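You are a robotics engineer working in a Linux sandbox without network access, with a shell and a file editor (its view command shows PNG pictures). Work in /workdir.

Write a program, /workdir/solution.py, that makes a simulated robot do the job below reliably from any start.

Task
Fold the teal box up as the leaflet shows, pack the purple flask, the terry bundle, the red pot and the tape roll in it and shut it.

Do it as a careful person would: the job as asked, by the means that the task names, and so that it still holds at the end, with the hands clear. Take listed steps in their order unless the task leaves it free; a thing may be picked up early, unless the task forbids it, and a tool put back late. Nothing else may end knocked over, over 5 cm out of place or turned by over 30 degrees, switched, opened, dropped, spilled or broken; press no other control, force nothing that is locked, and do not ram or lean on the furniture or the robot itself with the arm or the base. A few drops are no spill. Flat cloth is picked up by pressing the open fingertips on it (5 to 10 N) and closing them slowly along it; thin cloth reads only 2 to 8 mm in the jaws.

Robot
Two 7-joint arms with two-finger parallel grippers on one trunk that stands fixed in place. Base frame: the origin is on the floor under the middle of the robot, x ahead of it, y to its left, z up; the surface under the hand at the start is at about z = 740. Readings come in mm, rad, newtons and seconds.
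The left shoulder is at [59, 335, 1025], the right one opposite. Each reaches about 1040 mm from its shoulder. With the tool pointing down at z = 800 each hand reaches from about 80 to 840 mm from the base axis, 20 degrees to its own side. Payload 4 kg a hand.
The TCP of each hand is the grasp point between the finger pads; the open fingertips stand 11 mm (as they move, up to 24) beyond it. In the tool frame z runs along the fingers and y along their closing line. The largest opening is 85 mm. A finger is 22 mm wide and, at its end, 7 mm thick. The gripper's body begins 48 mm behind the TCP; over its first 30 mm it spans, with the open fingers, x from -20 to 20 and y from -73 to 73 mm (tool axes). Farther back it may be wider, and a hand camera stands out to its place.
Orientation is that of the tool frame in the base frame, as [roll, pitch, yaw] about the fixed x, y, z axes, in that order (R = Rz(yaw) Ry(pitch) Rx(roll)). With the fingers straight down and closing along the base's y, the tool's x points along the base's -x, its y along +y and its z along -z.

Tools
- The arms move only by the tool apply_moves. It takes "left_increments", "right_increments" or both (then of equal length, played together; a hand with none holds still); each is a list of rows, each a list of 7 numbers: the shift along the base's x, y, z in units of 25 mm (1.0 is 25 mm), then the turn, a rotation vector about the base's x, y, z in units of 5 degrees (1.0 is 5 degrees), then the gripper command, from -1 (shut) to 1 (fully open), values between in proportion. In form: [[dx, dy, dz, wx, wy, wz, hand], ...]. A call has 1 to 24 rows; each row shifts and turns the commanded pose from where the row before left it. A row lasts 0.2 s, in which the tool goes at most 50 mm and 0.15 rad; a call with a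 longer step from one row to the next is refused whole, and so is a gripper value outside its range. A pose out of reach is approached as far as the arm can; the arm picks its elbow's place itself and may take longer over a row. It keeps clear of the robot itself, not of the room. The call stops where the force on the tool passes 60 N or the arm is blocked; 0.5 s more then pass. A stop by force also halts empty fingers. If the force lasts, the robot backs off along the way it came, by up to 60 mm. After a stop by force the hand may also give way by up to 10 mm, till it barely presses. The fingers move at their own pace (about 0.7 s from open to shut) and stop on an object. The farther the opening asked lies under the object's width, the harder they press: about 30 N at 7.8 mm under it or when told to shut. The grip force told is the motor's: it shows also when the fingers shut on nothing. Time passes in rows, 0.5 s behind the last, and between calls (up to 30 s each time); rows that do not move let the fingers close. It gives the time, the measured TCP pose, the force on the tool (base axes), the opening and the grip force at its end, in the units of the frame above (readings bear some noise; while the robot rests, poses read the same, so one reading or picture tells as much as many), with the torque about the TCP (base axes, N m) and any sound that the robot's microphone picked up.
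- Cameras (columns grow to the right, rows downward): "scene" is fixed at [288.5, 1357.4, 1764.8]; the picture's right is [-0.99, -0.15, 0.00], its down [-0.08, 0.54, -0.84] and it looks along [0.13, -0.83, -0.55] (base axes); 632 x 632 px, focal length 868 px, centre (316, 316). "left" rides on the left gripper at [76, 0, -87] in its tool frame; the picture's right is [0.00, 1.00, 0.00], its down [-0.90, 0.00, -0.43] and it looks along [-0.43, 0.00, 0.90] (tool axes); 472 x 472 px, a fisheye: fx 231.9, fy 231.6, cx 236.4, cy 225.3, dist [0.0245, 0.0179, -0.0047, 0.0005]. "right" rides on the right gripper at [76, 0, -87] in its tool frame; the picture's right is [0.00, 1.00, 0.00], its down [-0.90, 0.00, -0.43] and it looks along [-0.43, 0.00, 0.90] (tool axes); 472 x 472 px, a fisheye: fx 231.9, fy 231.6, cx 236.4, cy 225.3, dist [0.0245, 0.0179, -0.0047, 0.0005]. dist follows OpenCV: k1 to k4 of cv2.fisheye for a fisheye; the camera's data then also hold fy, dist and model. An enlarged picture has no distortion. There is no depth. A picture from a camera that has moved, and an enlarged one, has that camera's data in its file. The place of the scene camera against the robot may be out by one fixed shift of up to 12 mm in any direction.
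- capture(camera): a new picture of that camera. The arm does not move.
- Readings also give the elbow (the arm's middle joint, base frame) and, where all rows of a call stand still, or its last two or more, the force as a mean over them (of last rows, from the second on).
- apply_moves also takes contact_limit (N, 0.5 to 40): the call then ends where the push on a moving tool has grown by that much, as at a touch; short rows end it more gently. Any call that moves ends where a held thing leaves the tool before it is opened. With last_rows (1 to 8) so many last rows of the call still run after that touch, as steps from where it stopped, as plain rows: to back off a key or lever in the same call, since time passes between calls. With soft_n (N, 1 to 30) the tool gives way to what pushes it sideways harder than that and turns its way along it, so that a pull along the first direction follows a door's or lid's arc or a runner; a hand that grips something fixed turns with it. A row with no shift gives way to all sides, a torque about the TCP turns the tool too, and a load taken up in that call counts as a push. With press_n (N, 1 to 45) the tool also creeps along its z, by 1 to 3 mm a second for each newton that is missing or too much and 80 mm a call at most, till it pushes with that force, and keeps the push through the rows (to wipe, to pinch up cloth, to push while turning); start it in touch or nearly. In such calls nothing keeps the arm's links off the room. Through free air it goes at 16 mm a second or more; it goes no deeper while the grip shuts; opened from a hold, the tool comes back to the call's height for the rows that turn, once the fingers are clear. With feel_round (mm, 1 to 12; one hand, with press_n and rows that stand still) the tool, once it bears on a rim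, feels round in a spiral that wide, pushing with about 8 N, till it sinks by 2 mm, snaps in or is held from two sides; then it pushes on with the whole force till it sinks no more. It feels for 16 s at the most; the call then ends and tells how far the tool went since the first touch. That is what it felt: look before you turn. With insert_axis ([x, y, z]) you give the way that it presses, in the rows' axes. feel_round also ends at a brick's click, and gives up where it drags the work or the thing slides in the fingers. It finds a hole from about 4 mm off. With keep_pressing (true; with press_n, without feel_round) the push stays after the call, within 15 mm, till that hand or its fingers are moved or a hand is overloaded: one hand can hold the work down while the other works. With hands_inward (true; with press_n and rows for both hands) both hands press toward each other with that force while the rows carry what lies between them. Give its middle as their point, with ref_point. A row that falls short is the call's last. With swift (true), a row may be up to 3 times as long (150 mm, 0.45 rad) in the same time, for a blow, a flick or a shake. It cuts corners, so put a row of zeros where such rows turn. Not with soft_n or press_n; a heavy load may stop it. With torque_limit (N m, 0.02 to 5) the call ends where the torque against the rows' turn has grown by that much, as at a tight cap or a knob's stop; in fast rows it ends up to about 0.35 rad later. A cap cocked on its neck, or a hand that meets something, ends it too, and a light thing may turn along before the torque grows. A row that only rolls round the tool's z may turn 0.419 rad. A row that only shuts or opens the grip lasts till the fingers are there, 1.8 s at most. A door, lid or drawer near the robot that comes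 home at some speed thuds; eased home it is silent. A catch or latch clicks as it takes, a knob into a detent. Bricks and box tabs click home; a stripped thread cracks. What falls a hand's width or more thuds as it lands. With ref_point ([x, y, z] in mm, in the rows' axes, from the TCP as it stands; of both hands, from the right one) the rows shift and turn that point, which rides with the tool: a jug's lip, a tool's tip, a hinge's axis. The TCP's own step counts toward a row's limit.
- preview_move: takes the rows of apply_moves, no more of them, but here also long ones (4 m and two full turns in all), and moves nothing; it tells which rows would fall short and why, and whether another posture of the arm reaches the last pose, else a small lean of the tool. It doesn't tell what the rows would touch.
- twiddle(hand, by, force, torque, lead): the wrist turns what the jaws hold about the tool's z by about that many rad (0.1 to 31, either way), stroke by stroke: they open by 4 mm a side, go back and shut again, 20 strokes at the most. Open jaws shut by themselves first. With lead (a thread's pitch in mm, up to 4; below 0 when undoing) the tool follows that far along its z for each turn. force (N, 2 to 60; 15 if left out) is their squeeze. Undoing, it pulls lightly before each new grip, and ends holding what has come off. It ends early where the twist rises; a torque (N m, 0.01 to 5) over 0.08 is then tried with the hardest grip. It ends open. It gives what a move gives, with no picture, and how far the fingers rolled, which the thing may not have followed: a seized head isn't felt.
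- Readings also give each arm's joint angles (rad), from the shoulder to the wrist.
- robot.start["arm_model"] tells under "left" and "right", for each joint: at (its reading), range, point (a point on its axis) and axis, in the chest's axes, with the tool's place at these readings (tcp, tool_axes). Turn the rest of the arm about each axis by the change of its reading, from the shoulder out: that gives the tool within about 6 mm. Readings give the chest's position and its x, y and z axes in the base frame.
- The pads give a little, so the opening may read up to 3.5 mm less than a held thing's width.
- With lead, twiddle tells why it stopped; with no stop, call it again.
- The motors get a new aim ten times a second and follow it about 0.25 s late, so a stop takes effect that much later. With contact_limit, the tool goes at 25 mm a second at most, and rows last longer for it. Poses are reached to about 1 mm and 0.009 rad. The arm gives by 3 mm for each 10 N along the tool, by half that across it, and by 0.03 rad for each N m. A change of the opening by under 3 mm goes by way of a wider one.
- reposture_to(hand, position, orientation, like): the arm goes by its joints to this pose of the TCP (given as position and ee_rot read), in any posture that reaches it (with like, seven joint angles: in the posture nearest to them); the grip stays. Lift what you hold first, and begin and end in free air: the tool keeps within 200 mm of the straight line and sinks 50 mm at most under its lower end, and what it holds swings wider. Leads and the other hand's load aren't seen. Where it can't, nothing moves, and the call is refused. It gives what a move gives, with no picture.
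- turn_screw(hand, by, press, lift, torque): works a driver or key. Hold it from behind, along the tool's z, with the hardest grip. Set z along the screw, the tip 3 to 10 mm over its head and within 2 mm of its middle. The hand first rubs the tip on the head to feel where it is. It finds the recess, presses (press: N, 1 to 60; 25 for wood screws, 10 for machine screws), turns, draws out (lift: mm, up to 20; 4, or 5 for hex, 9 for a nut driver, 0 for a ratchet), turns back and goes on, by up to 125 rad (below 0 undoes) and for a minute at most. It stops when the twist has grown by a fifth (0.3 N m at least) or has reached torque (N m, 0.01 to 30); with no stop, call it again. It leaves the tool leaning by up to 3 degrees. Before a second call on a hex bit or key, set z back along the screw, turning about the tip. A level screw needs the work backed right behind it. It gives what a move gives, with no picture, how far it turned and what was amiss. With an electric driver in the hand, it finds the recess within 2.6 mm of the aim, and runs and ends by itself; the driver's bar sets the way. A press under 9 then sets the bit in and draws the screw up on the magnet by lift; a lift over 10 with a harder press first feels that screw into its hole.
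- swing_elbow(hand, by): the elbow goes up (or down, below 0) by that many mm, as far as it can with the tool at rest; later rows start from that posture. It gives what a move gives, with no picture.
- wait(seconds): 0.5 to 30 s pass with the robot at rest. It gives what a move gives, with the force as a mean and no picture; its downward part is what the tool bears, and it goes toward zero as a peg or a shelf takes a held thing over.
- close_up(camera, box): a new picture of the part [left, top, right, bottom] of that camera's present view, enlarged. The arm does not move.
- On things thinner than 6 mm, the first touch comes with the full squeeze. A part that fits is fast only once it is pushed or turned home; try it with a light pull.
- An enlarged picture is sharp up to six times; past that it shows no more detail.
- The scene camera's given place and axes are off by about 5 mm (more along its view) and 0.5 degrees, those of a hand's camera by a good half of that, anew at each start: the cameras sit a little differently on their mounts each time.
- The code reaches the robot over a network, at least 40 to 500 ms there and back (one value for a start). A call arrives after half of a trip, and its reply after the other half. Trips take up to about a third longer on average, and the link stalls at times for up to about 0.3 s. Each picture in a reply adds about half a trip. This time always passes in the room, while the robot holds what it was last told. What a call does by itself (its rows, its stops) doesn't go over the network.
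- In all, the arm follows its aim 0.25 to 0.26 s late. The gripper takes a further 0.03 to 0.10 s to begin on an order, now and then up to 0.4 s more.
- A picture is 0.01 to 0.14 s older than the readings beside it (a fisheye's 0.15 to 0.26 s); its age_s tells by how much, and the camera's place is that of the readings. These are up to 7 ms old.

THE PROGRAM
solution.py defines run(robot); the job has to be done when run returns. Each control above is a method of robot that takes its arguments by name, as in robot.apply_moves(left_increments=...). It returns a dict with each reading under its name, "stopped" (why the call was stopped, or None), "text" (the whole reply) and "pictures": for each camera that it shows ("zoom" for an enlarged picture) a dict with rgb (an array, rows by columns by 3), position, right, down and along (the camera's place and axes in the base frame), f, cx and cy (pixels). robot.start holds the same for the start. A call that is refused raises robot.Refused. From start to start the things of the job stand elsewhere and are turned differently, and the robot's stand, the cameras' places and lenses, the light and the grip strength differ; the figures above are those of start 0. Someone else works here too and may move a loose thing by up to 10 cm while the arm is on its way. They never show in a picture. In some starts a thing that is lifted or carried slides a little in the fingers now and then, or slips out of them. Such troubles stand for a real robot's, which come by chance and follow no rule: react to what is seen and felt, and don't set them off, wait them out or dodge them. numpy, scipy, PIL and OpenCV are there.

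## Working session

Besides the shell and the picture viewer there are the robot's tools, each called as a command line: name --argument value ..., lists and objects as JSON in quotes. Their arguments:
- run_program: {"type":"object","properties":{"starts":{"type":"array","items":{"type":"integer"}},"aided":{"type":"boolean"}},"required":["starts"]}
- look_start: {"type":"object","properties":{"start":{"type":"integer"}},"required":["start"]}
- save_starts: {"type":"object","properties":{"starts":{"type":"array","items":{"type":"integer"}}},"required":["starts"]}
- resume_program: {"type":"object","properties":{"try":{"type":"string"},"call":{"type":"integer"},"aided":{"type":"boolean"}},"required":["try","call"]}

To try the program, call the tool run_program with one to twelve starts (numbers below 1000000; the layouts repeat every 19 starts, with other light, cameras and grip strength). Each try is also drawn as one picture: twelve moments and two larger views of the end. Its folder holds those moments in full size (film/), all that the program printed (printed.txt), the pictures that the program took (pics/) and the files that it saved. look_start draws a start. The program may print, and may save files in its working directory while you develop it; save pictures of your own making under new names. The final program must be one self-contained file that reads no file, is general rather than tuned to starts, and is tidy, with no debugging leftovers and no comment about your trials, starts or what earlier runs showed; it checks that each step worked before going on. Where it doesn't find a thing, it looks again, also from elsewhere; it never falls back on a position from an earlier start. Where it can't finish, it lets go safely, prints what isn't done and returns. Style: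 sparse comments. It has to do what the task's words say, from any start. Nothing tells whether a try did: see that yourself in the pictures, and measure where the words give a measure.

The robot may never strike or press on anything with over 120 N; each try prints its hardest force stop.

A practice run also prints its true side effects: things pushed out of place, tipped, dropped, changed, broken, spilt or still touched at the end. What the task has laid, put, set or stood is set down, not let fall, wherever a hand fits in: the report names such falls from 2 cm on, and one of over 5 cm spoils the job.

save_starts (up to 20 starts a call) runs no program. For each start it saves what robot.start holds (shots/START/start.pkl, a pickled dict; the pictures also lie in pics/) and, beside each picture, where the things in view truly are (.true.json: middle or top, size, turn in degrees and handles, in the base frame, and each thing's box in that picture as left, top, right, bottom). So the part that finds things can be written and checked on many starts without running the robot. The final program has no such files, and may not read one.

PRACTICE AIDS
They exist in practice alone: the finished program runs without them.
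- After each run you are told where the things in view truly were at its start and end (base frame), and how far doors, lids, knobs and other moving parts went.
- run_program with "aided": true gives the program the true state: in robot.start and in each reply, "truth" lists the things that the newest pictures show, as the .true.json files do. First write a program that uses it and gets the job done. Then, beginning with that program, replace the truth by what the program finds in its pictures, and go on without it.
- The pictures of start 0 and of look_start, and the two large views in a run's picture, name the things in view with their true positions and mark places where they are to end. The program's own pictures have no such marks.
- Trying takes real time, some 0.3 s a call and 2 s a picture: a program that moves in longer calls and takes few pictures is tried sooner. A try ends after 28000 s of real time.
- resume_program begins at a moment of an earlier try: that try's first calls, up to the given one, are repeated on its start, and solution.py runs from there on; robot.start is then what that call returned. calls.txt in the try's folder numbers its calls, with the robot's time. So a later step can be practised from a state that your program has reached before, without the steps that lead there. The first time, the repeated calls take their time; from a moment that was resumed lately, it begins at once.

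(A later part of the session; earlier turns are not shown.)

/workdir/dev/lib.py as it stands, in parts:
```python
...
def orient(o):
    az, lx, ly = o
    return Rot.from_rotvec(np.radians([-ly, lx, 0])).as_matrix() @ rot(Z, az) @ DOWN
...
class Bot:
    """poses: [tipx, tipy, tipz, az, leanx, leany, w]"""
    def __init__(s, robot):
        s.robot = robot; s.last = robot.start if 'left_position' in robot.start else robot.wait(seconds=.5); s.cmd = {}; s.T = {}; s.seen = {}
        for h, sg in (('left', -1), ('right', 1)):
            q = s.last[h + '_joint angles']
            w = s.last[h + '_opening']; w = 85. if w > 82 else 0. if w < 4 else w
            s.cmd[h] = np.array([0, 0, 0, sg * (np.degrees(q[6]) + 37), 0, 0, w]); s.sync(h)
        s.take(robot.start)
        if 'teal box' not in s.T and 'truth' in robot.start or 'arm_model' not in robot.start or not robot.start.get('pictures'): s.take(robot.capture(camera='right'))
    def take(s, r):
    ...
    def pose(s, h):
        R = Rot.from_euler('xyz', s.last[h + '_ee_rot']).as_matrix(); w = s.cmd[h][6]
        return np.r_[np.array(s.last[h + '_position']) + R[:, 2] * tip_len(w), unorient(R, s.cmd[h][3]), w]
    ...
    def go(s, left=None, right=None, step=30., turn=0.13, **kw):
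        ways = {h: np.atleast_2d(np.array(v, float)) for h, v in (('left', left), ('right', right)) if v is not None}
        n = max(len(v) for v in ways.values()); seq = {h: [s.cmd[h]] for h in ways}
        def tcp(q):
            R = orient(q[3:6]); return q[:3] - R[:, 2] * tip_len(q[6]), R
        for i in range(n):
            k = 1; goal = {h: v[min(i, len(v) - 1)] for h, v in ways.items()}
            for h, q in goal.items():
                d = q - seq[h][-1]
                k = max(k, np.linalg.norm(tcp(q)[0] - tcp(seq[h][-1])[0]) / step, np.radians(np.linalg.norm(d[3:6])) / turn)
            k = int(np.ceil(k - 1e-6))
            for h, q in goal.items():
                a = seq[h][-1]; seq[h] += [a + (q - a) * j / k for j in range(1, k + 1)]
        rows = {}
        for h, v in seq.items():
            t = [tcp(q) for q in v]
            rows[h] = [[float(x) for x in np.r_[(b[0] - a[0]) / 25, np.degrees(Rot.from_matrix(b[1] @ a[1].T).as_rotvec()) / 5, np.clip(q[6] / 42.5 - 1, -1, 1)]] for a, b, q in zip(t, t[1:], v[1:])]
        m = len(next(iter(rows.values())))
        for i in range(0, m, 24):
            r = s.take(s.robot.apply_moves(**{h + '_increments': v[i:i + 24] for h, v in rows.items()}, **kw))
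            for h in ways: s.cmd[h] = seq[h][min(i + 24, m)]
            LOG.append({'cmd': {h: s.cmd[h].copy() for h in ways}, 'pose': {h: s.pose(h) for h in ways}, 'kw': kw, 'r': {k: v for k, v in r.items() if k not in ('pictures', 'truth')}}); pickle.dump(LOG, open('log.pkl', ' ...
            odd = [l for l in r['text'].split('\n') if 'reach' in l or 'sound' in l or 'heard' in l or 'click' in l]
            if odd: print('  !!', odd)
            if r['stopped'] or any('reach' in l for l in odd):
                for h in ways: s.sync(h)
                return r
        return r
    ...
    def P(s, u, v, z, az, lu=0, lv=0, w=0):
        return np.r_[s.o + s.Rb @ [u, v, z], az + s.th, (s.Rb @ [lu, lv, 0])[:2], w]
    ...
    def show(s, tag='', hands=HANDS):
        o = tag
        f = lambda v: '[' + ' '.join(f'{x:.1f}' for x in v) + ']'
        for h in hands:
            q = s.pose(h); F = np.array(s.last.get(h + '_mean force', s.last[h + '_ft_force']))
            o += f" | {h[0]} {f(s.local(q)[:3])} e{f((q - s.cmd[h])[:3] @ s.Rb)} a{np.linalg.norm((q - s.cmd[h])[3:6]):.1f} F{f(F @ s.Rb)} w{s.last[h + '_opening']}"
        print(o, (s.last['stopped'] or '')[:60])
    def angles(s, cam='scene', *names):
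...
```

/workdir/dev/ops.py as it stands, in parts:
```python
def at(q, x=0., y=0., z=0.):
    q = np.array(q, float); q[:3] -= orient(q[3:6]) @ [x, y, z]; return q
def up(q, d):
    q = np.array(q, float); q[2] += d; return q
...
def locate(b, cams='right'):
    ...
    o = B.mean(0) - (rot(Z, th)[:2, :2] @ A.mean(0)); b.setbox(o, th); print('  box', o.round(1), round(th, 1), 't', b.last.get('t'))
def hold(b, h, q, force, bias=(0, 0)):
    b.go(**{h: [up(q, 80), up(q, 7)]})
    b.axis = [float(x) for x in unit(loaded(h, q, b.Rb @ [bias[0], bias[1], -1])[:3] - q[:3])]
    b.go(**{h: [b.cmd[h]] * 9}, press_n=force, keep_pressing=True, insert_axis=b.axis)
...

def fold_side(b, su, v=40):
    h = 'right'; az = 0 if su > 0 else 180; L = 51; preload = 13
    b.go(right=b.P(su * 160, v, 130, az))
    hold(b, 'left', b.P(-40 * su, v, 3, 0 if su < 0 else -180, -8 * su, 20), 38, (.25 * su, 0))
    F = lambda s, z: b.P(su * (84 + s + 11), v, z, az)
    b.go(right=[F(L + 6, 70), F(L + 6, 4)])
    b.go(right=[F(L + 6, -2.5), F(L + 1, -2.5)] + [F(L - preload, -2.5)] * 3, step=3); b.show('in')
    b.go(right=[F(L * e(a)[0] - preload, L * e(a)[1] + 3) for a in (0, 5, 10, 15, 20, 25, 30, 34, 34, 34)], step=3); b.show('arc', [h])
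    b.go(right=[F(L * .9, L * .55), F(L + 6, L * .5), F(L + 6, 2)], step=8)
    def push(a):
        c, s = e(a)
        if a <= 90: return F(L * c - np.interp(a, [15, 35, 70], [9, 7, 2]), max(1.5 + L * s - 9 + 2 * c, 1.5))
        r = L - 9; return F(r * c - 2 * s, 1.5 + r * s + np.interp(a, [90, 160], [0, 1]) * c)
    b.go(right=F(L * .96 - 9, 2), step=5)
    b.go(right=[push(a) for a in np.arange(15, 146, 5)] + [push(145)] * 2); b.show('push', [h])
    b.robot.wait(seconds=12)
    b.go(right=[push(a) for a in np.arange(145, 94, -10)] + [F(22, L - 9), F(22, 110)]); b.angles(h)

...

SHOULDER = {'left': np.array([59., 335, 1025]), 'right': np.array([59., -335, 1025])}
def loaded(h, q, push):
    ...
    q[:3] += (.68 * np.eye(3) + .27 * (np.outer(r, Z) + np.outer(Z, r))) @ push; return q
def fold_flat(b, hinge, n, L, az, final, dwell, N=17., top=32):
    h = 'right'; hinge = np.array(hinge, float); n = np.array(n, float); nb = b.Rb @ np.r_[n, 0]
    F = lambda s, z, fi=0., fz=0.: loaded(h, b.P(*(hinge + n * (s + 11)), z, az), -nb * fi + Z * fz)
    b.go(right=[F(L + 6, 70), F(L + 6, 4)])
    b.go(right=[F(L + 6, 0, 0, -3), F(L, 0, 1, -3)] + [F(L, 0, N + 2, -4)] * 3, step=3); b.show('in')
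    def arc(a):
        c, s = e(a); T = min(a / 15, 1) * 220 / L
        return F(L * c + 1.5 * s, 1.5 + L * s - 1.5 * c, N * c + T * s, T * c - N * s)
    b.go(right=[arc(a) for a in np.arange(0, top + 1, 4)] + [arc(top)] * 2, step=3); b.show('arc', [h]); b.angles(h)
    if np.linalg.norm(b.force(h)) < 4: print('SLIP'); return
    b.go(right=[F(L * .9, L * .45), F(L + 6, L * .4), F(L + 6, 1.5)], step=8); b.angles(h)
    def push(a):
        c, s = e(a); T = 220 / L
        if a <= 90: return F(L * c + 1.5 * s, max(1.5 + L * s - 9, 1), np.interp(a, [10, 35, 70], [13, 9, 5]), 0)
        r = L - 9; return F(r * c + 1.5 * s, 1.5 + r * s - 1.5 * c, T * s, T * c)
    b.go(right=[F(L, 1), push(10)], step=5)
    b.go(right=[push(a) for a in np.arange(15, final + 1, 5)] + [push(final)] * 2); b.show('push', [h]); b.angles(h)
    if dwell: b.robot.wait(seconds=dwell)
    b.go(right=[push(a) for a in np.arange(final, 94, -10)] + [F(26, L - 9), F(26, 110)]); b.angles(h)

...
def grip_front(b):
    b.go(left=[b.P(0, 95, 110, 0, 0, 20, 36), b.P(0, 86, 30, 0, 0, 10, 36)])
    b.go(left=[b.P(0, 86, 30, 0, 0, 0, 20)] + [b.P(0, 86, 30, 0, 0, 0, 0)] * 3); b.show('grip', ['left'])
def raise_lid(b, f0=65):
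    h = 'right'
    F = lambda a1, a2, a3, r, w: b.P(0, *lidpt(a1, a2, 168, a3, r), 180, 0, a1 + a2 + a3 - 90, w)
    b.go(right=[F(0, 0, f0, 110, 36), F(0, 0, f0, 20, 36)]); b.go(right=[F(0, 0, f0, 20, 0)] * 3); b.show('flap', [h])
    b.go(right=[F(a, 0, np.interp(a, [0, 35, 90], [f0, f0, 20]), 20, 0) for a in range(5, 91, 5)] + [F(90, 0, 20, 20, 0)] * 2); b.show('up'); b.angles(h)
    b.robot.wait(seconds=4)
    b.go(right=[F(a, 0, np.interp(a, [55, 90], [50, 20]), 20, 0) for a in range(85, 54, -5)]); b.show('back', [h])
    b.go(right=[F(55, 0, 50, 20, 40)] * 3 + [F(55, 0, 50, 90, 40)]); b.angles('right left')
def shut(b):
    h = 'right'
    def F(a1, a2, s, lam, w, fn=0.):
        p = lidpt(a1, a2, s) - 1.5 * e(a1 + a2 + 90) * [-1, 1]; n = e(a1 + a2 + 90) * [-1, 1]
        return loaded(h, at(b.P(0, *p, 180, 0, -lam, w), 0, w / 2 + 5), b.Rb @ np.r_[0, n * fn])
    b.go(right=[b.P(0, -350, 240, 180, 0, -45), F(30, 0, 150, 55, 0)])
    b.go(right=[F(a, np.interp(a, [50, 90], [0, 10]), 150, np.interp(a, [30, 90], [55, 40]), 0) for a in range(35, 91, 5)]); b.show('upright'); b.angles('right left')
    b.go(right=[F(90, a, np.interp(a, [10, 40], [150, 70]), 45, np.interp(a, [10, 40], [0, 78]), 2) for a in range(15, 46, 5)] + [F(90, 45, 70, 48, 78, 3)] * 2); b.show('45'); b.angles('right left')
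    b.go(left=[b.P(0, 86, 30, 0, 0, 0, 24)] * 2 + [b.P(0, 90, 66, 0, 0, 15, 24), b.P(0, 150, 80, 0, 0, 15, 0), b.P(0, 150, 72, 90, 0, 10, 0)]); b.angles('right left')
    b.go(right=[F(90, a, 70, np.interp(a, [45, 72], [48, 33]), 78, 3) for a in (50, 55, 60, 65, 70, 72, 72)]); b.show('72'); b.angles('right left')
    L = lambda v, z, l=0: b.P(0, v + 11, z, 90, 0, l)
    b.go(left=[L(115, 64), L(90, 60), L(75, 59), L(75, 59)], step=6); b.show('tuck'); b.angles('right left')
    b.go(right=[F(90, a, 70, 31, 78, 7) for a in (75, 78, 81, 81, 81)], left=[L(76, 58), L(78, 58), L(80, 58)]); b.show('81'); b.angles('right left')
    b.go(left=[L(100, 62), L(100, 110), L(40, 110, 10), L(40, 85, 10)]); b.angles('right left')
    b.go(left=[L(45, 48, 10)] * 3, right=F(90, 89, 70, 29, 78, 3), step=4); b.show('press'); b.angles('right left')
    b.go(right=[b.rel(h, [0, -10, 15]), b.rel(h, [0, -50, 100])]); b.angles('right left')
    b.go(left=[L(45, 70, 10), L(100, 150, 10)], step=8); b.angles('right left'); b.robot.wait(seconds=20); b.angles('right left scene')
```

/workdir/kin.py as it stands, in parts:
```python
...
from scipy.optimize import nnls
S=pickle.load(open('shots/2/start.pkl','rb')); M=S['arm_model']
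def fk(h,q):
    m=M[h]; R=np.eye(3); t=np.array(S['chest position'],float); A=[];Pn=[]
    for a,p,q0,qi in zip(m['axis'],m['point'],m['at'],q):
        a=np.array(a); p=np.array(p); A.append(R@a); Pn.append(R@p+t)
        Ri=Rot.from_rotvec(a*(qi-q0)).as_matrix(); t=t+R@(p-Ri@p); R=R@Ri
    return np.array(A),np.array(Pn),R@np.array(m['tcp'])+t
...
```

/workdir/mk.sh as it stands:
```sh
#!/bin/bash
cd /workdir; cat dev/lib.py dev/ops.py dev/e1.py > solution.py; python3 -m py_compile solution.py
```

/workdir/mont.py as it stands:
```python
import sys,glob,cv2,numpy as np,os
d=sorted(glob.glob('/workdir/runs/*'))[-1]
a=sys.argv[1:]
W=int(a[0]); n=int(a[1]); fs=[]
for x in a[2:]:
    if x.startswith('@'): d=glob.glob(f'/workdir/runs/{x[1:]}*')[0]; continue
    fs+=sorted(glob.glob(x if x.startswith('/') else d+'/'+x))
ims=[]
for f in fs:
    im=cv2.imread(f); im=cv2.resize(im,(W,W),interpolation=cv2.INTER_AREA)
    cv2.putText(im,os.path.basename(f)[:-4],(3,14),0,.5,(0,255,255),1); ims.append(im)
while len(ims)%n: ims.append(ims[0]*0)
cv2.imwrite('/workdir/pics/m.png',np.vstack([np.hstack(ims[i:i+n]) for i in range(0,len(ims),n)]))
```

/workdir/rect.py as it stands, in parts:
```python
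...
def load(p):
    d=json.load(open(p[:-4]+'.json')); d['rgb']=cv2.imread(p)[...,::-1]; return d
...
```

```bash
cd /workdir; cat > fitc.py <<'E'
from kin import *
X=[];Y=[];tag=[]
for f in sorted(glob.glob('runs/*/log.pkl')):
    for l in pickle.load(open(f,'rb')):
        r=l['r']
        if l['kw'] or r['stopped']: continue
        for h in l['cmd']:
            if h+'_mean force' not in r: continue
            F=np.array(r[h+'_ft_force']); 
            if np.linalg.norm(F)<6: continue
            A,Pn,tcp=fk(h,r[h+'_joint angles']); tip=l['pose'][h][:3]
            J=np.cross(A,tip-Pn); tau=J@F/1000; z=Rot.from_euler('xyz',r[h+'_ee_rot']).as_matrix()[:,2]
            D=(J*tau[:,None]).T
            X.append(np.c_[D[:,0],D[:,1],D[:,2],D[:,3],D[:,4:6].sum(1),z*(z@F),F-z*(z@F)]); Y.append(l['pose'][h][:3]-l['cmd'][h][:3]); tag.append((f[5:8],h,F))
for cols in ([[0],[1],[2],[3],[4],[5],[6]],[[0,1,2,3],[4],[5],[6]],[[0,1,2,3],[4],[5,6]],[[0,1,2,3,4],[5],[6]]):
    XX=[np.stack([x[:,c].sum(1) for c in cols],1) for x in X]
    c,res=nnls(np.vstack(XX),np.hstack(Y)); print(cols,c.round(5),res/np.sqrt(len(Y)*3))
    if len(cols)==4:
        for x,y,t in zip(XX,Y,tag): print(t[0],t[1],t[2],y.round(1),(x@c).round(1))
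E
python3 fitc.py
```

```text
[[0], [1], [2], [3], [4], [5], [6]] [0.00088 0.00106 0.00083 0.00082 0.00085 0.29018 0.26756] 1.0099981931607236
[[0, 1, 2, 3], [4], [5], [6]] [0.001   0.00115 0.30297 0.19509] 1.0264969395598578
018 left [-0.6 11.4  6.8] [0.4 6.8 1.8] [1.4 8.1 2.6]
020 left [-2.1  4.6 16.6] [ 1.6 -0.5 10.1] [ 2.5  0.8 10. ]
020 left [ 0.   2.8 10.8] [1.7 0.2 4.4] [2.7 0.5 6.8]
021 left [-8.   6.5 29.2] [ 0.6  0.4 16.8] [ 0.9 -0.3 16.7]
021 left [-7.8  5.6 28.1] [ 0.8  0.5 17.2] [ 0.8 -0.8 16.1]
023 right [ 0.3 -0.6 10.5] [-0.1  0.9  6. ] [1.9 1.3 6.4]
023 right [-2.9 -1.5 17.2] [0.  1.4 9.5] [0.9 2.1 9.9]
023 right [-2.9 -1.9 22.1] [ 0.   1.9 13.1] [ 1.7  2.6 12.8]
023 right [-4.7 -3.7 27.7] [ 0.3  1.6 16.3] [ 1.6  2.3 15.7]
024 right [21.4  1.1  0.5] [14.3  2.6  8.2] [14.7  0.8  7. ]
024 right [17.8  0.5  5.8] [11.9  2.1  8.7] [13.5  0.4  9.5]
024 right [  0.6 -15.1   4. ] [ -0.8 -13.5   4.1] [  1.3 -12.3   3.4]
024 right [  0.2 -14.7   4.4] [ -0.4 -11.8   4. ] [  1.  -11.8   3.5]
026 left [ 0.2 -0.4  7.1] [ 2.7 -1.8  8.6] [ 2.  -2.4  8.3]
026 left [-1.2  1.3 13.6] [ 4.3 -3.9 14.7] [ 2.9 -3.5 14.7]
026 left [-0.3 -1.2 17.7] [ 5.9 -6.1 21.5] [ 4.2 -6.4 20.4]
026 left [-1.2  1.3 24.9] [ 7.5 -8.2 28.3] [ 6.  -6.9 27.5]
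026 left [0.  2.7 9.9] [ 1.9 -1.7 10.1] [ 3.2 -1.2 10.5]
026 left [-1.1  2.8 16.1] [ 3.6 -3.9 16.7] [ 3.7 -3.6 17.4]
026 left [-0.5  3.3 22.2] [ 5.2 -6.  23.5] [ 6.  -5.2 24.4]
026 left [-0.6  3.6 27.4] [ 6.5 -8.2 30.1] [ 7.2 -6.8 30.3]
[[0, 1, 2, 3], [4], [5, 6]] [9.900e-04 1.600e-04 3.026e-01] 1.049576632570689
[[0, 1, 2, 3, 4], [5], [6]] [0.001   0.30314 0.20889] 1.026956682498013
```

```bash
cd /workdir; python3 - <<'E'
import pickle
S=pickle.load(open('shots/2/start.pkl','rb'))
s=open('dev/ops.py').read()
a=s.index('def hold'); b=s.index('def fold_side')
s=s[:a]+'''def give(b, h):
    m = MODEL[h]; R = np.eye(3); t = np.array(b.last['chest position'], float); J = []; tip = b.pose(h)
    for a, p, q0, q in zip(m['axis'], m['point'], m['at'], b.last[h + '_joint angles']):
        J.append(np.cross(R @ a, tip[:3] - R @ p - t))
        Ri = Rot.from_rotvec(np.array(a) * (q - q0)).as_matrix(); t = t + R @ (p - Ri @ p); R = R @ Ri
    J = np.array(J); z = orient(tip[3:6])[:, 2]
    b.C[h] = J.T @ J / 1e6 + .18 * np.eye(3) + .12 * np.outer(z, z)
def loaded(b, h, q, push):
    q = np.array(q, float); q[:3] += b.C[h] @ push; return q
def hold(b, h, q, force, bias=(0, 0)):
    b.go(**{h: [up(q, 80), up(q, 5)]}); give(b, h)
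    F = b.Rb @ [bias[0], bias[1], -1]; force = min(force, 27 / np.linalg.norm(b.C[h] @ F)); b.held = q
    b.go(**{h: [q] + [loaded(b, h, q, F * force)] * 2}, step=5); b.show(f'hold{force:.0f}', [h])
def release(b, h, d=100):
    q = b.pose(h); q[3:] = b.cmd[h][3:]
    b.go(**{h: [q, up(q, 12), up(q, 40), up(q, d)]}, step=14)

'''+s[b:]
a=s.index('SHOULDER ='); b=s.index('def fold_flat')
s=s[:a]+s[b:]
s=s.replace("loaded(h, b.P(*(hinge","loaded(b, h, b.P(*(hinge").replace("loaded(h, at(","loaded(b, h, at(")
s=s.replace("    b.go(right=[F(L + 6, 70), F(L + 6, 4)])\n    b.go(right=[F(L + 6, 0, 0, -3)","    give(b, h); b.go(right=[F(L + 6, 70), F(L + 6, 4)]); give(b, h)\n    b.go(right=[F(L + 6, 0, 0, -3)")
s=s.replace("def shut(b):\n    h = 'right'\n","def shut(b):\n    h = 'right'; give(b, h)\n").replace("b.show('45');","b.show('45'); give(b, h);")
s="\nMODEL = "+repr(S['arm_model'])+s
open('dev/ops.py','w').write(s)
s=open('dev/lib.py').read()
s=s.replace("s.seen = {}","s.seen = {}; s.C = {}").replace("if r['stopped'] or any(","if r['stopped']: print('  !!', r['stopped'][:90])\n            if r['stopped'] or any(")
open('dev/lib.py','w').write(s)
E
cat > dev/e1.py <<'E'
def run(robot):
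    b = Bot(robot); P = b.P; locate(b, 'left right')
    b.go(left=P(30, -100, 130, -180, -5, 30), right=P(-100, -360, 130, -90))
    b.go(left=P(30, -100, 130, 0, -5, 30), right=P(-150, -300, 130, 180)); locate(b)
    hold(b, 'left', P(25, -235, 5, 0, -5, 33), 42, (-.25, 0)); locate(b)
    fold_flat(b, (-79.5, -235), (-1, 0), 42.5, 180, 160, 2)
    release(b, 'left'); b.go(left=P(0, 95, 140, 0, 0, 20, 36)); locate(b, 'left right')
    grip_front(b); raise_lid(b); locate(b, 'left right'); shut(b)
E
./mk.sh
```

```text
(no output)
```

resume_program --try "024_start2" --call 197 --aided true

```text
start 2: the program ran to its end; ended at 503 s after 75 calls; force stops 0; side effects: kit box lid is still touched; kit box flap is still touched; picture: runs/027_start2/film.png
truly, at the start (base frame, mm): teal box middle [505.0, -83.0, 741.0], turned -179.0 degrees; purple flask middle [478.0, 158.0, 753.0], turned -169.0 degrees; teal box inside top [505.0, -85.0, 743.0], turned -179.0 degrees; terry bundle middle [628.0, 272.0, 754.0], turned 25.0 degrees; red pot middle [348.0, 116.0, 752.0], turned -64.0 degrees; tape roll middle [466.0, 253.0, 749.0], turned 114.0 degrees; teal box inner wall middle [500.0, 89.0, 741.0], turned to -0.0 degrees (shut 90.0, open 0.0); teal box right side middle [395.0, -86.0, 741.0], turned to 0.0 degrees (shut 90.0, open 0.0); teal box right back ear middle [398.0, -200.0, 741.0], turned to 0.0 degrees (shut 90.0, open 0.0); teal box back wall middle [508.0, -198.0, 741.0], turned to -0.0 degrees (shut 90.0, open 0.0); teal box wall top middle [501.0, 61.0, 741.0], turned to -0.0 degrees (shut 90.0, open 0.0); teal box front wall middle [502.0, 32.0, 741.0], turned to -0.0 degrees (shut 90.0, open 0.0); teal box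 right front ear middle [392.0, 29.0, 741.0], turned to -0.0 degrees (shut 90.0, open 0.0); teal box left side middle [614.0, -80.0, 741.0], turned to 0.0 degrees (shut 90.0, open 0.0); teal box right lid wing middle [411.0, -313.0, 741.0], turned to 0.0 degrees (shut 90.0, open 0.0); teal box left front ear middle [611.0, 35.0, 741.0], turned to -0.0 degrees (shut 90.0, open 0.0)
truly, at the end (base frame, mm): teal box middle [510.0, 46.0, 741.0], turned -177.0 degrees; purple flask middle [478.0, 158.0, 753.0], turned -169.0 degrees; teal box inside top [510.0, 44.0, 743.0], turned -177.0 degrees; terry bundle middle [628.0, 272.0, 754.0], turned 25.0 degrees; red pot middle [360.0, 86.0, 752.0], turned -66.0 degrees; tape roll middle [466.0, 253.0, 749.0], turned 114.0 degrees; teal box lid flap middle [522.0, -159.0, 943.0], turned to 42.2 degrees (shut 90.0, open 0.0); teal box lid middle [520.0, -122.0, 850.0], turned to 15.3 degrees (shut 90.0, open 0.0); teal box right lid wing middle [439.0, -111.0, 863.0], turned to 89.5 degrees (shut 90.0, open 0.0); teal box left lid wing middle [597.0, -101.0, 863.0], turned to 94.1 degrees (shut 90.0, open 0.0); teal box wall top middle [505.0, 131.0, 793.0], turned to 75.9 degrees (shut 90.0, open 0.0); teal box left back ear middle [571.0, -37.0, 768.0], turned to 89.8 degrees (shut 90.0, open 0.0); teal box left side middle [594.0, 51.0, 767.0], turned to 88.7 degrees (shut 90.0, open 0.0); teal box right back ear middle [459.0, -43.0, 768.0], turned to 89.7 degrees (shut 90.0, open 0.0); teal box right side middle [426.0, 41.0, 767.0], turned to 88.7 degrees (shut 90.0, open 0.0); teal box inner wall middle [505.0, 128.0, 769.0], turned to 103.0 degrees (shut 90.0, open 0.0)
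truly, parts that move: teal box inner wall turns from 90 (shut) to 0 (open) degrees: -0 at the start, -0 to 103 on the way, 103 at the end; teal box right side turns from 90 (shut) to 0 (open) degrees: 0 at the start, 0 to 88.8 on the way, 88.7 at the end; teal box right back ear turns from 90 (shut) to 0 (open) degrees: 0 at the start, 0 to 90 on the way, 89.7 at the end; teal box back wall turns from 90 (shut) to 0 (open) degrees: -0 at the start, -0.1 to 90.5 on the way, 44.8 at the end; teal box wall top turns from 90 (shut) to 0 (open) degrees: -0 at the start, -0 to 80.3 on the way, 75.9 at the end; teal box front wall turns from 90 (shut) to 0 (open) degrees: -0 at the start, -0 to 90 on the way, 89.6 at the end; teal box right front ear turns from 90 (shut) to 0 (open) degrees: -0 at the start, -0 to 89.6 on the way, 89.6 at the end; teal box left side turns from 90 (shut) to 0 (open) degrees: 0 at the start, 0 to 88.8 on the way, 88.7 at the end
e[11.4 -4.4 23.4] a1.6 F[3.6 2.3 20.7] w0.0 
  box [517.1 -88.1] 2.9 t 392.7
in | l [29.0 -234.6 4.2] e[14.0 -4.8 23.6] a2.0 F[6.8 0.4 18.0] w0.0 | r [-130.1 -237.3 -0.2] e[-9.7 -2.9 -1.3] a1.5 F[-14.5 -1.0 0.8] w0.0 
arc | r [-124.0 -237.5 22.4] e[-7.9 -3.1 -0.9] a1.4 F[-12.8 -0.7 1.6] w0.0 
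     inner_wall=99 Lback_ear=90 Llid_wing=94 Lside=89 lid_flap=68 Rback_ear=90 Rlid_wing=32 Rside=89 | box [ 2. -0.  2.] 0 0
     Rlid_wing=12 | box [ 2. -0.  2.] 0 0
push | r [-56.6 -237.3 15.1] e[2.4 -2.4 2.5] a0.3 F[0.1 0.6 4.1] w0.0 
     Rlid_wing=157 | box [1. 0. 2.] 0 0
     Rlid_wing=90 | box [1. 0. 2.] 0 0
  box [518.3 -88. ] 3.3 t 424.2
grip | l [0.3 85.8 31.3] e[0.3 -0.2 1.3] a0.2 F[-0.2 -0.2 0.1] w9.6 
flap | r [1.8 -318.5 20.8] e[1.8 -2.0 1.2] a0.4 F[0.0 1.9 0.9] w3.0 
up | l [-0.1 86.4 31.5] e[-0.1 0.4 1.5] a0.2 F[-2.2 0.6 3.7] w9.6 | r [0.6 -84.2 240.1] e[0.6 -2.1 0.9] a0.4 F[1.1 -0.3 1.2] w3.4 
     front_wall=90 inner_wall=101 lid=10 lid_flap=19 Rfront_ear=90 wall_top=79 | box [-0.  0.  1.] 0 0
back | r [0.6 -211.0 200.9] e[0.6 -1.6 0.7] a0.4 F[-0.2 -0.2 -0.2] w3.4 
     back_wall=31 Lfront_ear=90 lid_flap=50 | box [ 1. -0.  2.] 0 0
  box [518.3 -88. ] 3.3 t 446.1
upright | l [-0.0 85.8 31.3] e[-0.1 -0.1 1.3] a0.2 F[-1.1 0.6 4.2] w9.6 | r [0.1 -70.8 197.3] e[0.1 -2.6 -0.0] a0.5 F[0.8 0.3 0.0] w0.1 
     lid=8 | box [-0. -0.  2.] 0 0
45 | l [1.4 86.9 31.3] e[1.4 1.0 1.3] a1.8 F[-1.2 4.7 2.6] w10.1 | r [2.1 -75.0 79.2] e[2.3 -6.3 9.9] a1.7 F[-2.6 -10.6 17.7] w80.1 
     back_wall=90 inner_wall=103 lid=33 wall_top=78 | box [1. 2. 1.] 0 0
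     back_wall=54 lid=17 | box [  1. 103.   1.] 1 0
72 | l [0.3 148.7 71.9] e[0.3 -1.3 -0.1] a0.3 F[0.3 -0.6 0.3] w0.0 | r [-0.3 -60.6 51.0] e[0.2 -1.3 0.9] a0.2 F[-0.1 0.1 -0.3] w78.2 
      | box [ -0. 121.   1.] 0 0
tuck | l [-0.3 85.1 59.4] e[-0.3 -0.9 0.4] a0.3 F[-0.2 -0.1 -0.3] w0.0 | r [-0.1 -60.7 51.1] e[0.4 -1.4 1.0] a0.2 F[0.7 -0.0 -0.7] w78.2 
      | box [ -0. 124.   1.] 0 0
81 | l [-0.4 90.0 58.1] e[-0.4 -1.0 0.1] a0.3 F[0.2 -0.1 0.2] w0.0 | r [-1.2 -58.9 39.0] e[-0.3 -1.7 0.4] a0.3 F[0.1 -0.1 -0.1] w77.9 
     back_wall=52 | box [ -1. 128.   1.] 1 0
     lid_flap=40 | box [ -1. 129.   1.] 1 0
press | l [0.1 55.3 48.1] e[0.1 -0.7 0.1] a0.2 F[0.3 0.0 -0.1] w0.0 | r [0.1 -59.6 33.2] e[0.4 -2.1 0.8] a0.2 F[-0.3 -0.0 0.3] w77.7 
     back_wall=50 | box [ -1. 133.   1.] 1 0
     back_wall=45 lid=15 lid_flap=42 | box [ -1. 134.   1.] 0 0
     wall_top=76 | box [ -1. 134.   1.] 0 0
      | box [ -1. 134.   1.] 0 0
```

```bash
cd /workdir; ls runs/027_start2/pics | grep png | tail -32 | tr '\n' ' '; ls runs/027_start2/film; grep -n "" runs/027_start2/calls.txt | tail -48 | cut -d: -f2 | awk '{printf "%s; ", $0}'
```

```text
259_right.png 262_right.png 266_left.png 267_right.png 273_right.png 278_right.png 279_left.png 280_left.png 281_right.png 284_right.png 285_left.png 287_right.png 288_left.png 290_right.png 291_left.png 293_right.png 294_left.png 297_right.png 298_left.png 300_right.png 301_left.png 303_right.png 304_left.png 306_right.png 307_left.png 309_right.png 310_left.png 312_right.png 313_left.png 316_right.png 317_left.png 318_scene.png 00_376s.png
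01_398s.png
02_398s.png
03_421s.png
04_444s.png
05_444s.png
06_468s.png
07_468s.png
08_502s.png
09_503s.png
10_503s.png
11_503s.png
225 426.1 s apply_moves; 226 428.4 s apply_moves; 227 430.8 s apply_moves; 228 432.6 s apply_moves; 229 437.2 s apply_moves; 230 437.3 s capture; 231 442.0 s wait; 232 444.1 s apply_moves; 233 446.1 s apply_moves; 234 446.1 s capture; 235 446.3 s capture; 236 446.4 s capture; 237 446.6 s capture; 238 450.3 s apply_moves; 239 453.3 s apply_moves; 240 453.4 s capture; 241 453.6 s capture; 242 456.0 s apply_moves; 243 456.1 s capture; 244 456.2 s capture; 245 461.3 s apply_moves; 246 461.5 s capture; 247 461.6 s capture; 248 464.4 s apply_moves; 249 464.5 s capture; 250 464.6 s capture; 251 468.1 s apply_moves; 252 468.2 s capture; 253 468.3 s capture; 254 470.0 s apply_moves; 255 470.1 s capture; 256 470.2 s capture; 257 472.0 s apply_moves; 258 472.1 s capture; 259 472.3 s capture; 260 475.3 s apply_moves; 261 475.4 s capture; 262 475.6 s capture; 263 477.4 s apply_moves; 264 477.5 s capture; 265 477.6 s capture; 266 481.5 s apply_moves; 267 481.6 s capture; 268 481.7 s capture; 269 502.3 s wait; 270 502.4 s capture; 271 502.6 s capture; 272 502.7 s capture; 
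```

View /workdir/runs/027_start2/film.png

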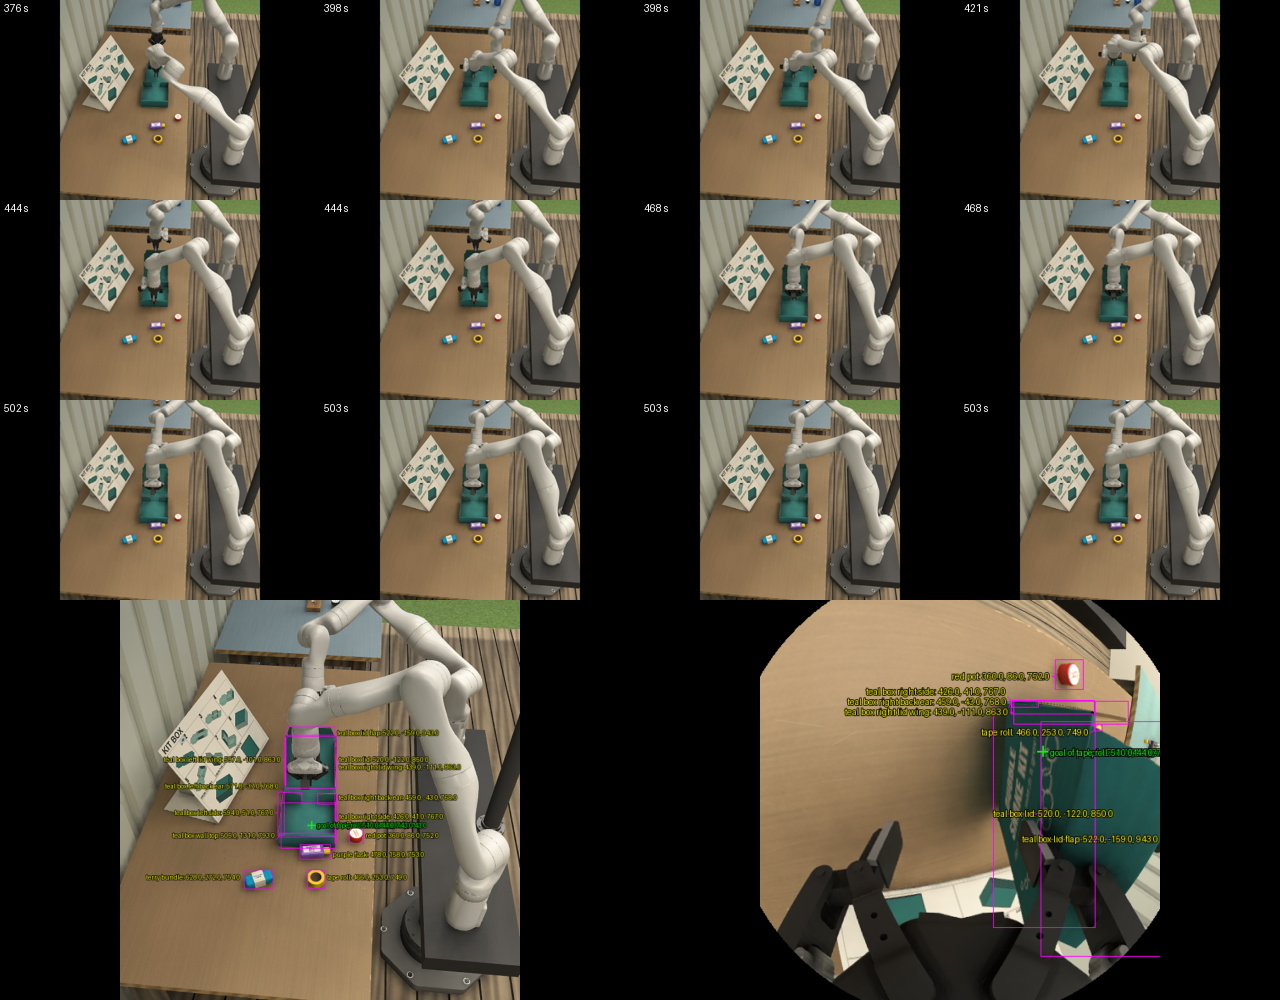

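```bash
cd /workdir; python3 mont.py 600 2 pics/287_right.png pics/288_left.png; python3 -c "
import json
for c in ('287_right','288_left'):
  for t in json.load(open('runs/027_start2/pics/%s.true.json'%c))['things']:
    if 'now' in t: print(t['name'],t['now'],t['centre'],t['pivot'])" 2>&1 | head -30
```

```text
Traceback (most recent call last):
  File "<string>", line 4, in <module>
    for t in json.load(open('runs/027_start2/pics/%s.true.json'%c))['things']:
                       ~~~~^^^^^^^^^^^^^^^^^^^^^^^^^^^^^^^^^^^^^^^
FileNotFoundError: [Errno 2] No such file or directory: 'runs/027_start2/pics/287_right.true.json'
```

View /workdir/pics/m.png

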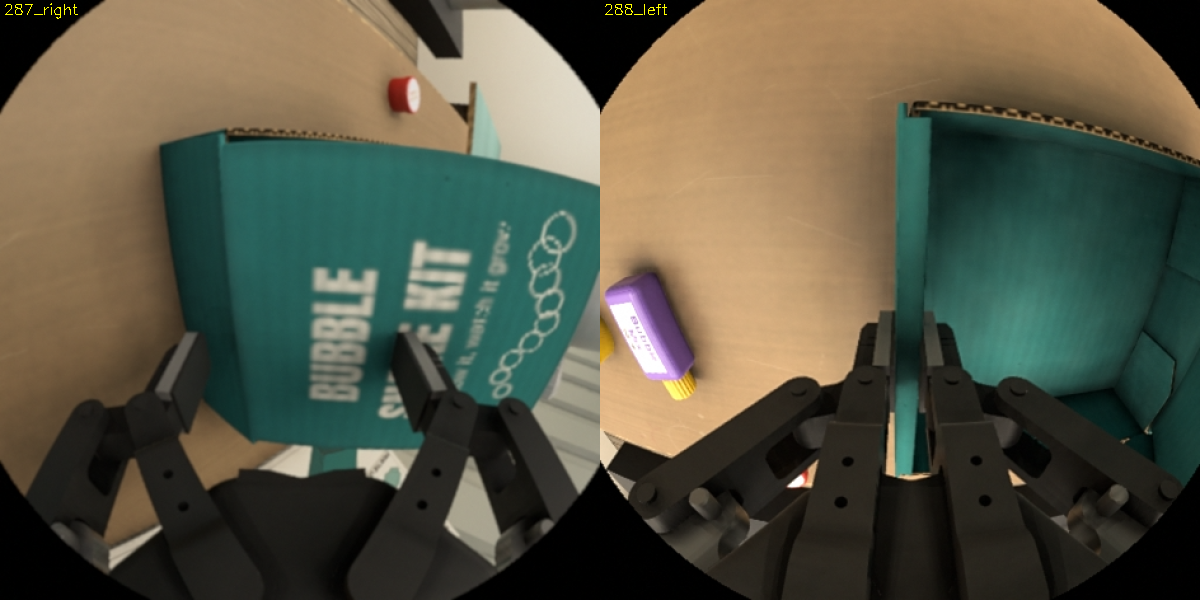

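```bash
cd /workdir; python3 - <<'E'
s=open('dev/ops.py').read()
old=s[s.index("    b.go(left=[b.P(0, 86, 30, 0, 0, 0, 24)] * 2 +"):s.index("    b.go(right=[F(90, a, 70, np.interp(a, [45, 72]")]
new='''    b.go(right=[F(90, 52, 70, 44, 78, 3)] * 2); b.angles('right left')
    b.go(left=[G(0, 26)] * 2 + [G(45, 26), up(G(45, 0), 10) + np.r_[b.Rb @ [0, 70, 0], 0, 0, 0, 0], b.P(-40, 170, 90, -90, 0, 15, 0), b.P(0, 160, 72, -90, 0, 10, 0)]); b.angles('right left')
'''
s=s.replace(old,new).replace("for a in (50, 55, 60, 65, 70, 72, 72)","for a in (55, 60, 65, 70, 72, 72)").replace("L = lambda v, z, l=0: b.P(0, v + 11, z, 90, 0, l)","L = lambda v, z, l=0: b.P(0, v + 11, z, -90, 0, l)")
s=s.replace("def shut(b):\n    h = 'right'; give(b, h)\n","""def shut(b):
    h = 'right'; give(b, h)
    G = lambda d, w: b.P(-50 - d * .68, 86, 38 + d * .73, -180, -43, 0, w)
    b.go(left=[G(60, 30), G(0, 30)]); b.go(left=[G(0, 0)] * 3); b.show('grip', ['left'])
""")
open('dev/ops.py','w').write(s)
E
cat > dev/e1.py <<'E'
def run(robot):
    b = Bot(robot); P = b.P; locate(b, 'left right')
    b.cmd['left'][6] = 0; b.cmd['left'][2] = 770
    b.go(left=[P(0, 86, 30, 0, 0, 0, 30)] * 2 + [P(0, 86, 100, 0, 0, 0, 30), P(-50, 100, 130, -180, -20, 0, 30)]); locate(b, 'left right')
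    shut(b)
E
sed -i 's/; b.cmd\[.left.\]\[2\] = 770//; s/    b.cmd\[.left.\]\[6\] = 0$//' dev/e1.py; ./mk.sh
```

```text
(no output)
```

resume_program --try "027_start2" --call 237 --aided true

```text
start 2: the program ran to its end; ended at 516 s after 46 calls; force stops 0; side effects: none; picture: runs/028_start2/film.png
truly, at the start (base frame, mm): teal box middle [505.0, -83.0, 741.0], turned -179.0 degrees; purple flask middle [478.0, 158.0, 753.0], turned -169.0 degrees; teal box inside top [505.0, -85.0, 743.0], turned -179.0 degrees; terry bundle middle [628.0, 272.0, 754.0], turned 25.0 degrees; red pot middle [348.0, 116.0, 752.0], turned -64.0 degrees; tape roll middle [466.0, 253.0, 749.0], turned 114.0 degrees; teal box inner wall middle [500.0, 89.0, 741.0], turned to -0.0 degrees (shut 90.0, open 0.0); teal box right side middle [395.0, -86.0, 741.0], turned to 0.0 degrees (shut 90.0, open 0.0); teal box right back ear middle [398.0, -200.0, 741.0], turned to 0.0 degrees (shut 90.0, open 0.0); teal box back wall middle [508.0, -198.0, 741.0], turned to -0.0 degrees (shut 90.0, open 0.0); teal box wall top middle [501.0, 61.0, 741.0], turned to -0.0 degrees (shut 90.0, open 0.0); teal box front wall middle [502.0, 32.0, 741.0], turned to -0.0 degrees (shut 90.0, open 0.0); teal box right front ear middle [392.0, 29.0, 741.0], turned to -0.0 degrees (shut 90.0, open 0.0); teal box left side middle [614.0, -80.0, 741.0], turned to 0.0 degrees (shut 90.0, open 0.0); teal box right lid wing middle [411.0, -313.0, 741.0], turned to 0.0 degrees (shut 90.0, open 0.0); teal box left front ear middle [611.0, 35.0, 741.0], turned to -0.0 degrees (shut 90.0, open 0.0)
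truly, at the end (base frame, mm): teal box middle [518.0, -80.0, 741.0], turned -177.0 degrees; purple flask middle [478.0, 158.0, 753.0], turned -169.0 degrees; teal box inside top [518.0, -82.0, 743.0], turned -177.0 degrees; terry bundle middle [628.0, 272.0, 754.0], turned 25.0 degrees; red pot middle [360.0, 86.0, 752.0], turned -66.0 degrees; tape roll middle [466.0, 253.0, 749.0], turned 114.0 degrees; teal box back wall middle [523.0, -170.0, 767.0], turned to 87.7 degrees (shut 90.0, open 0.0); teal box wall top middle [513.0, 6.0, 793.0], turned to 75.5 degrees (shut 90.0, open 0.0); teal box inner wall middle [513.0, 2.0, 769.0], turned to 103.4 degrees (shut 90.0, open 0.0); teal box front wall middle [513.0, 9.0, 767.0], turned to 89.6 degrees (shut 90.0, open 0.0); teal box lid middle [518.0, -87.0, 789.0], turned to 94.5 degrees (shut 90.0, open 0.0); teal box right front ear middle [458.0, 2.0, 767.0], turned to 89.6 degrees (shut 90.0, open 0.0); teal box right lid wing middle [439.0, -89.0, 769.0], turned to 89.1 degrees (shut 90.0, open 0.0); teal box left lid wing middle [596.0, -80.0, 769.0], turned to 93.7 degrees (shut 90.0, open 0.0); teal box right side middle [434.0, -85.0, 767.0], turned to 89.6 degrees (shut 90.0, open 0.0); teal box left side middle [602.0, -75.0, 767.0], turned to 89.6 degrees (shut 90.0, open 0.0)
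truly, parts that move: teal box inner wall turns from 90 (shut) to 0 (open) degrees: -0 at the start, -0 to 103.4 on the way, 103.4 at the end; teal box right side turns from 90 (shut) to 0 (open) degrees: 0 at the start, 0 to 89.6 on the way, 89.6 at the end; teal box right back ear turns from 90 (shut) to 0 (open) degrees: 0 at the start, 0 to 91.5 on the way, 89.8 at the end; teal box back wall turns from 90 (shut) to 0 (open) degrees: -0 at the start, -0.1 to 90.5 on the way, 87.7 at the end; teal box wall top turns from 90 (shut) to 0 (open) degrees: -0 at the start, -0 to 80.3 on the way, 75.5 at the end; teal box front wall turns from 90 (shut) to 0 (open) degrees: -0 at the start, -0 to 90 on the way, 89.6 at the end; teal box right front ear turns from 90 (shut) to 0 (open) degrees: -0 at the start, -0 to 89.6 on the way, 89.6 at the end; teal box left side turns from 90 (shut) to 0 (open) degrees: 0 at the start, 0 to 89.6 on the way, 89.6 at the end
  box [519. -88.] 3.3 t 446.2
  box [519. -88.] 3.3 t 453.9
grip | l [-51.0 84.9 36.9] e[-1.0 -1.1 -1.1] a0.2 F[0.3 0.5 -0.0] w9.7 
upright | l [-50.9 85.3 36.9] e[-0.9 -0.7 -1.1] a0.2 F[0.8 0.6 -0.8] w9.7 | r [-0.1 -68.0 197.1] e[-0.1 0.3 -0.2] a0.2 F[-0.0 -0.6 -0.2] w0.1 
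     front_wall=90 inner_wall=103 Llid_wing=94 Lside=89 lid=10 lid_flap=51 Rback_ear=90 Rfront_ear=90 Rlid_wing=89 Rside=89 wall_top=77 | box [-0. -1.  2.] 0 0
45 | l [-50.7 85.2 36.8] e[-0.7 -0.8 -1.2] a0.2 F[1.4 1.3 0.0] w9.7 | r [0.1 -68.2 69.6] e[0.3 0.6 0.3] a0.2 F[-2.2 -1.8 0.9] w78.8 
     back_wall=90 Lback_ear=90 lid=46 | box [-0. -0.  2.] 0 0
     lid=53 | box [-0. -1.  2.] 0 0
      | box [0. 1. 1.] 0 0
72 | l [-1.4 158.7 70.4] e[-1.4 -1.3 -1.6] a0.3 F[0.1 0.8 0.0] w0.0 | r [-0.5 -58.6 49.7] e[-0.1 0.7 -0.4] a0.3 F[-0.4 -0.4 2.0] w78.8 
     lid=72 | box [0. 5. 1.] 0 0
tuck | l [-1.2 86.9 57.5] e[-1.2 0.9 -1.5] a0.3 F[0.1 3.4 0.7] w0.0 | r [-0.7 -59.6 51.1] e[-0.2 -0.3 1.0] a0.2 F[0.0 -1.6 3.5] w79.1 
     back_wall=86 lid=76 lid_flap=104 | box [0. 5. 1.] 0 0
81 | l [-1.1 91.1 56.0] e[-1.1 0.1 -2.0] a0.4 F[-0.3 3.1 -0.2] w0.0 | r [-1.0 -56.8 40.0] e[-0.0 0.5 1.4] a0.4 F[0.7 -2.0 4.7] w79.5 
     lid=86 lid_flap=94 wall_top=76 | box [0. 3. 1.] 0 0
     lid_flap=90 | box [-1.  8.  1.] 0 0
press | l [-0.4 54.9 49.3] e[-0.4 -1.1 1.3] a0.3 F[-0.5 -0.6 5.2] w0.0 | r [-0.6 -57.0 31.9] e[-0.2 0.6 -0.4] a0.2 F[-0.3 -0.0 -0.1] w78.6 
     back_wall=89 lid=93 lid_flap=87 | box [-1.  8.  1.] 0 0
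      | box [-1.  8.  1.] 0 0
      | box [-1.  8.  1.] 0 0
      | box [-1.  8.  1.] 0 0
```

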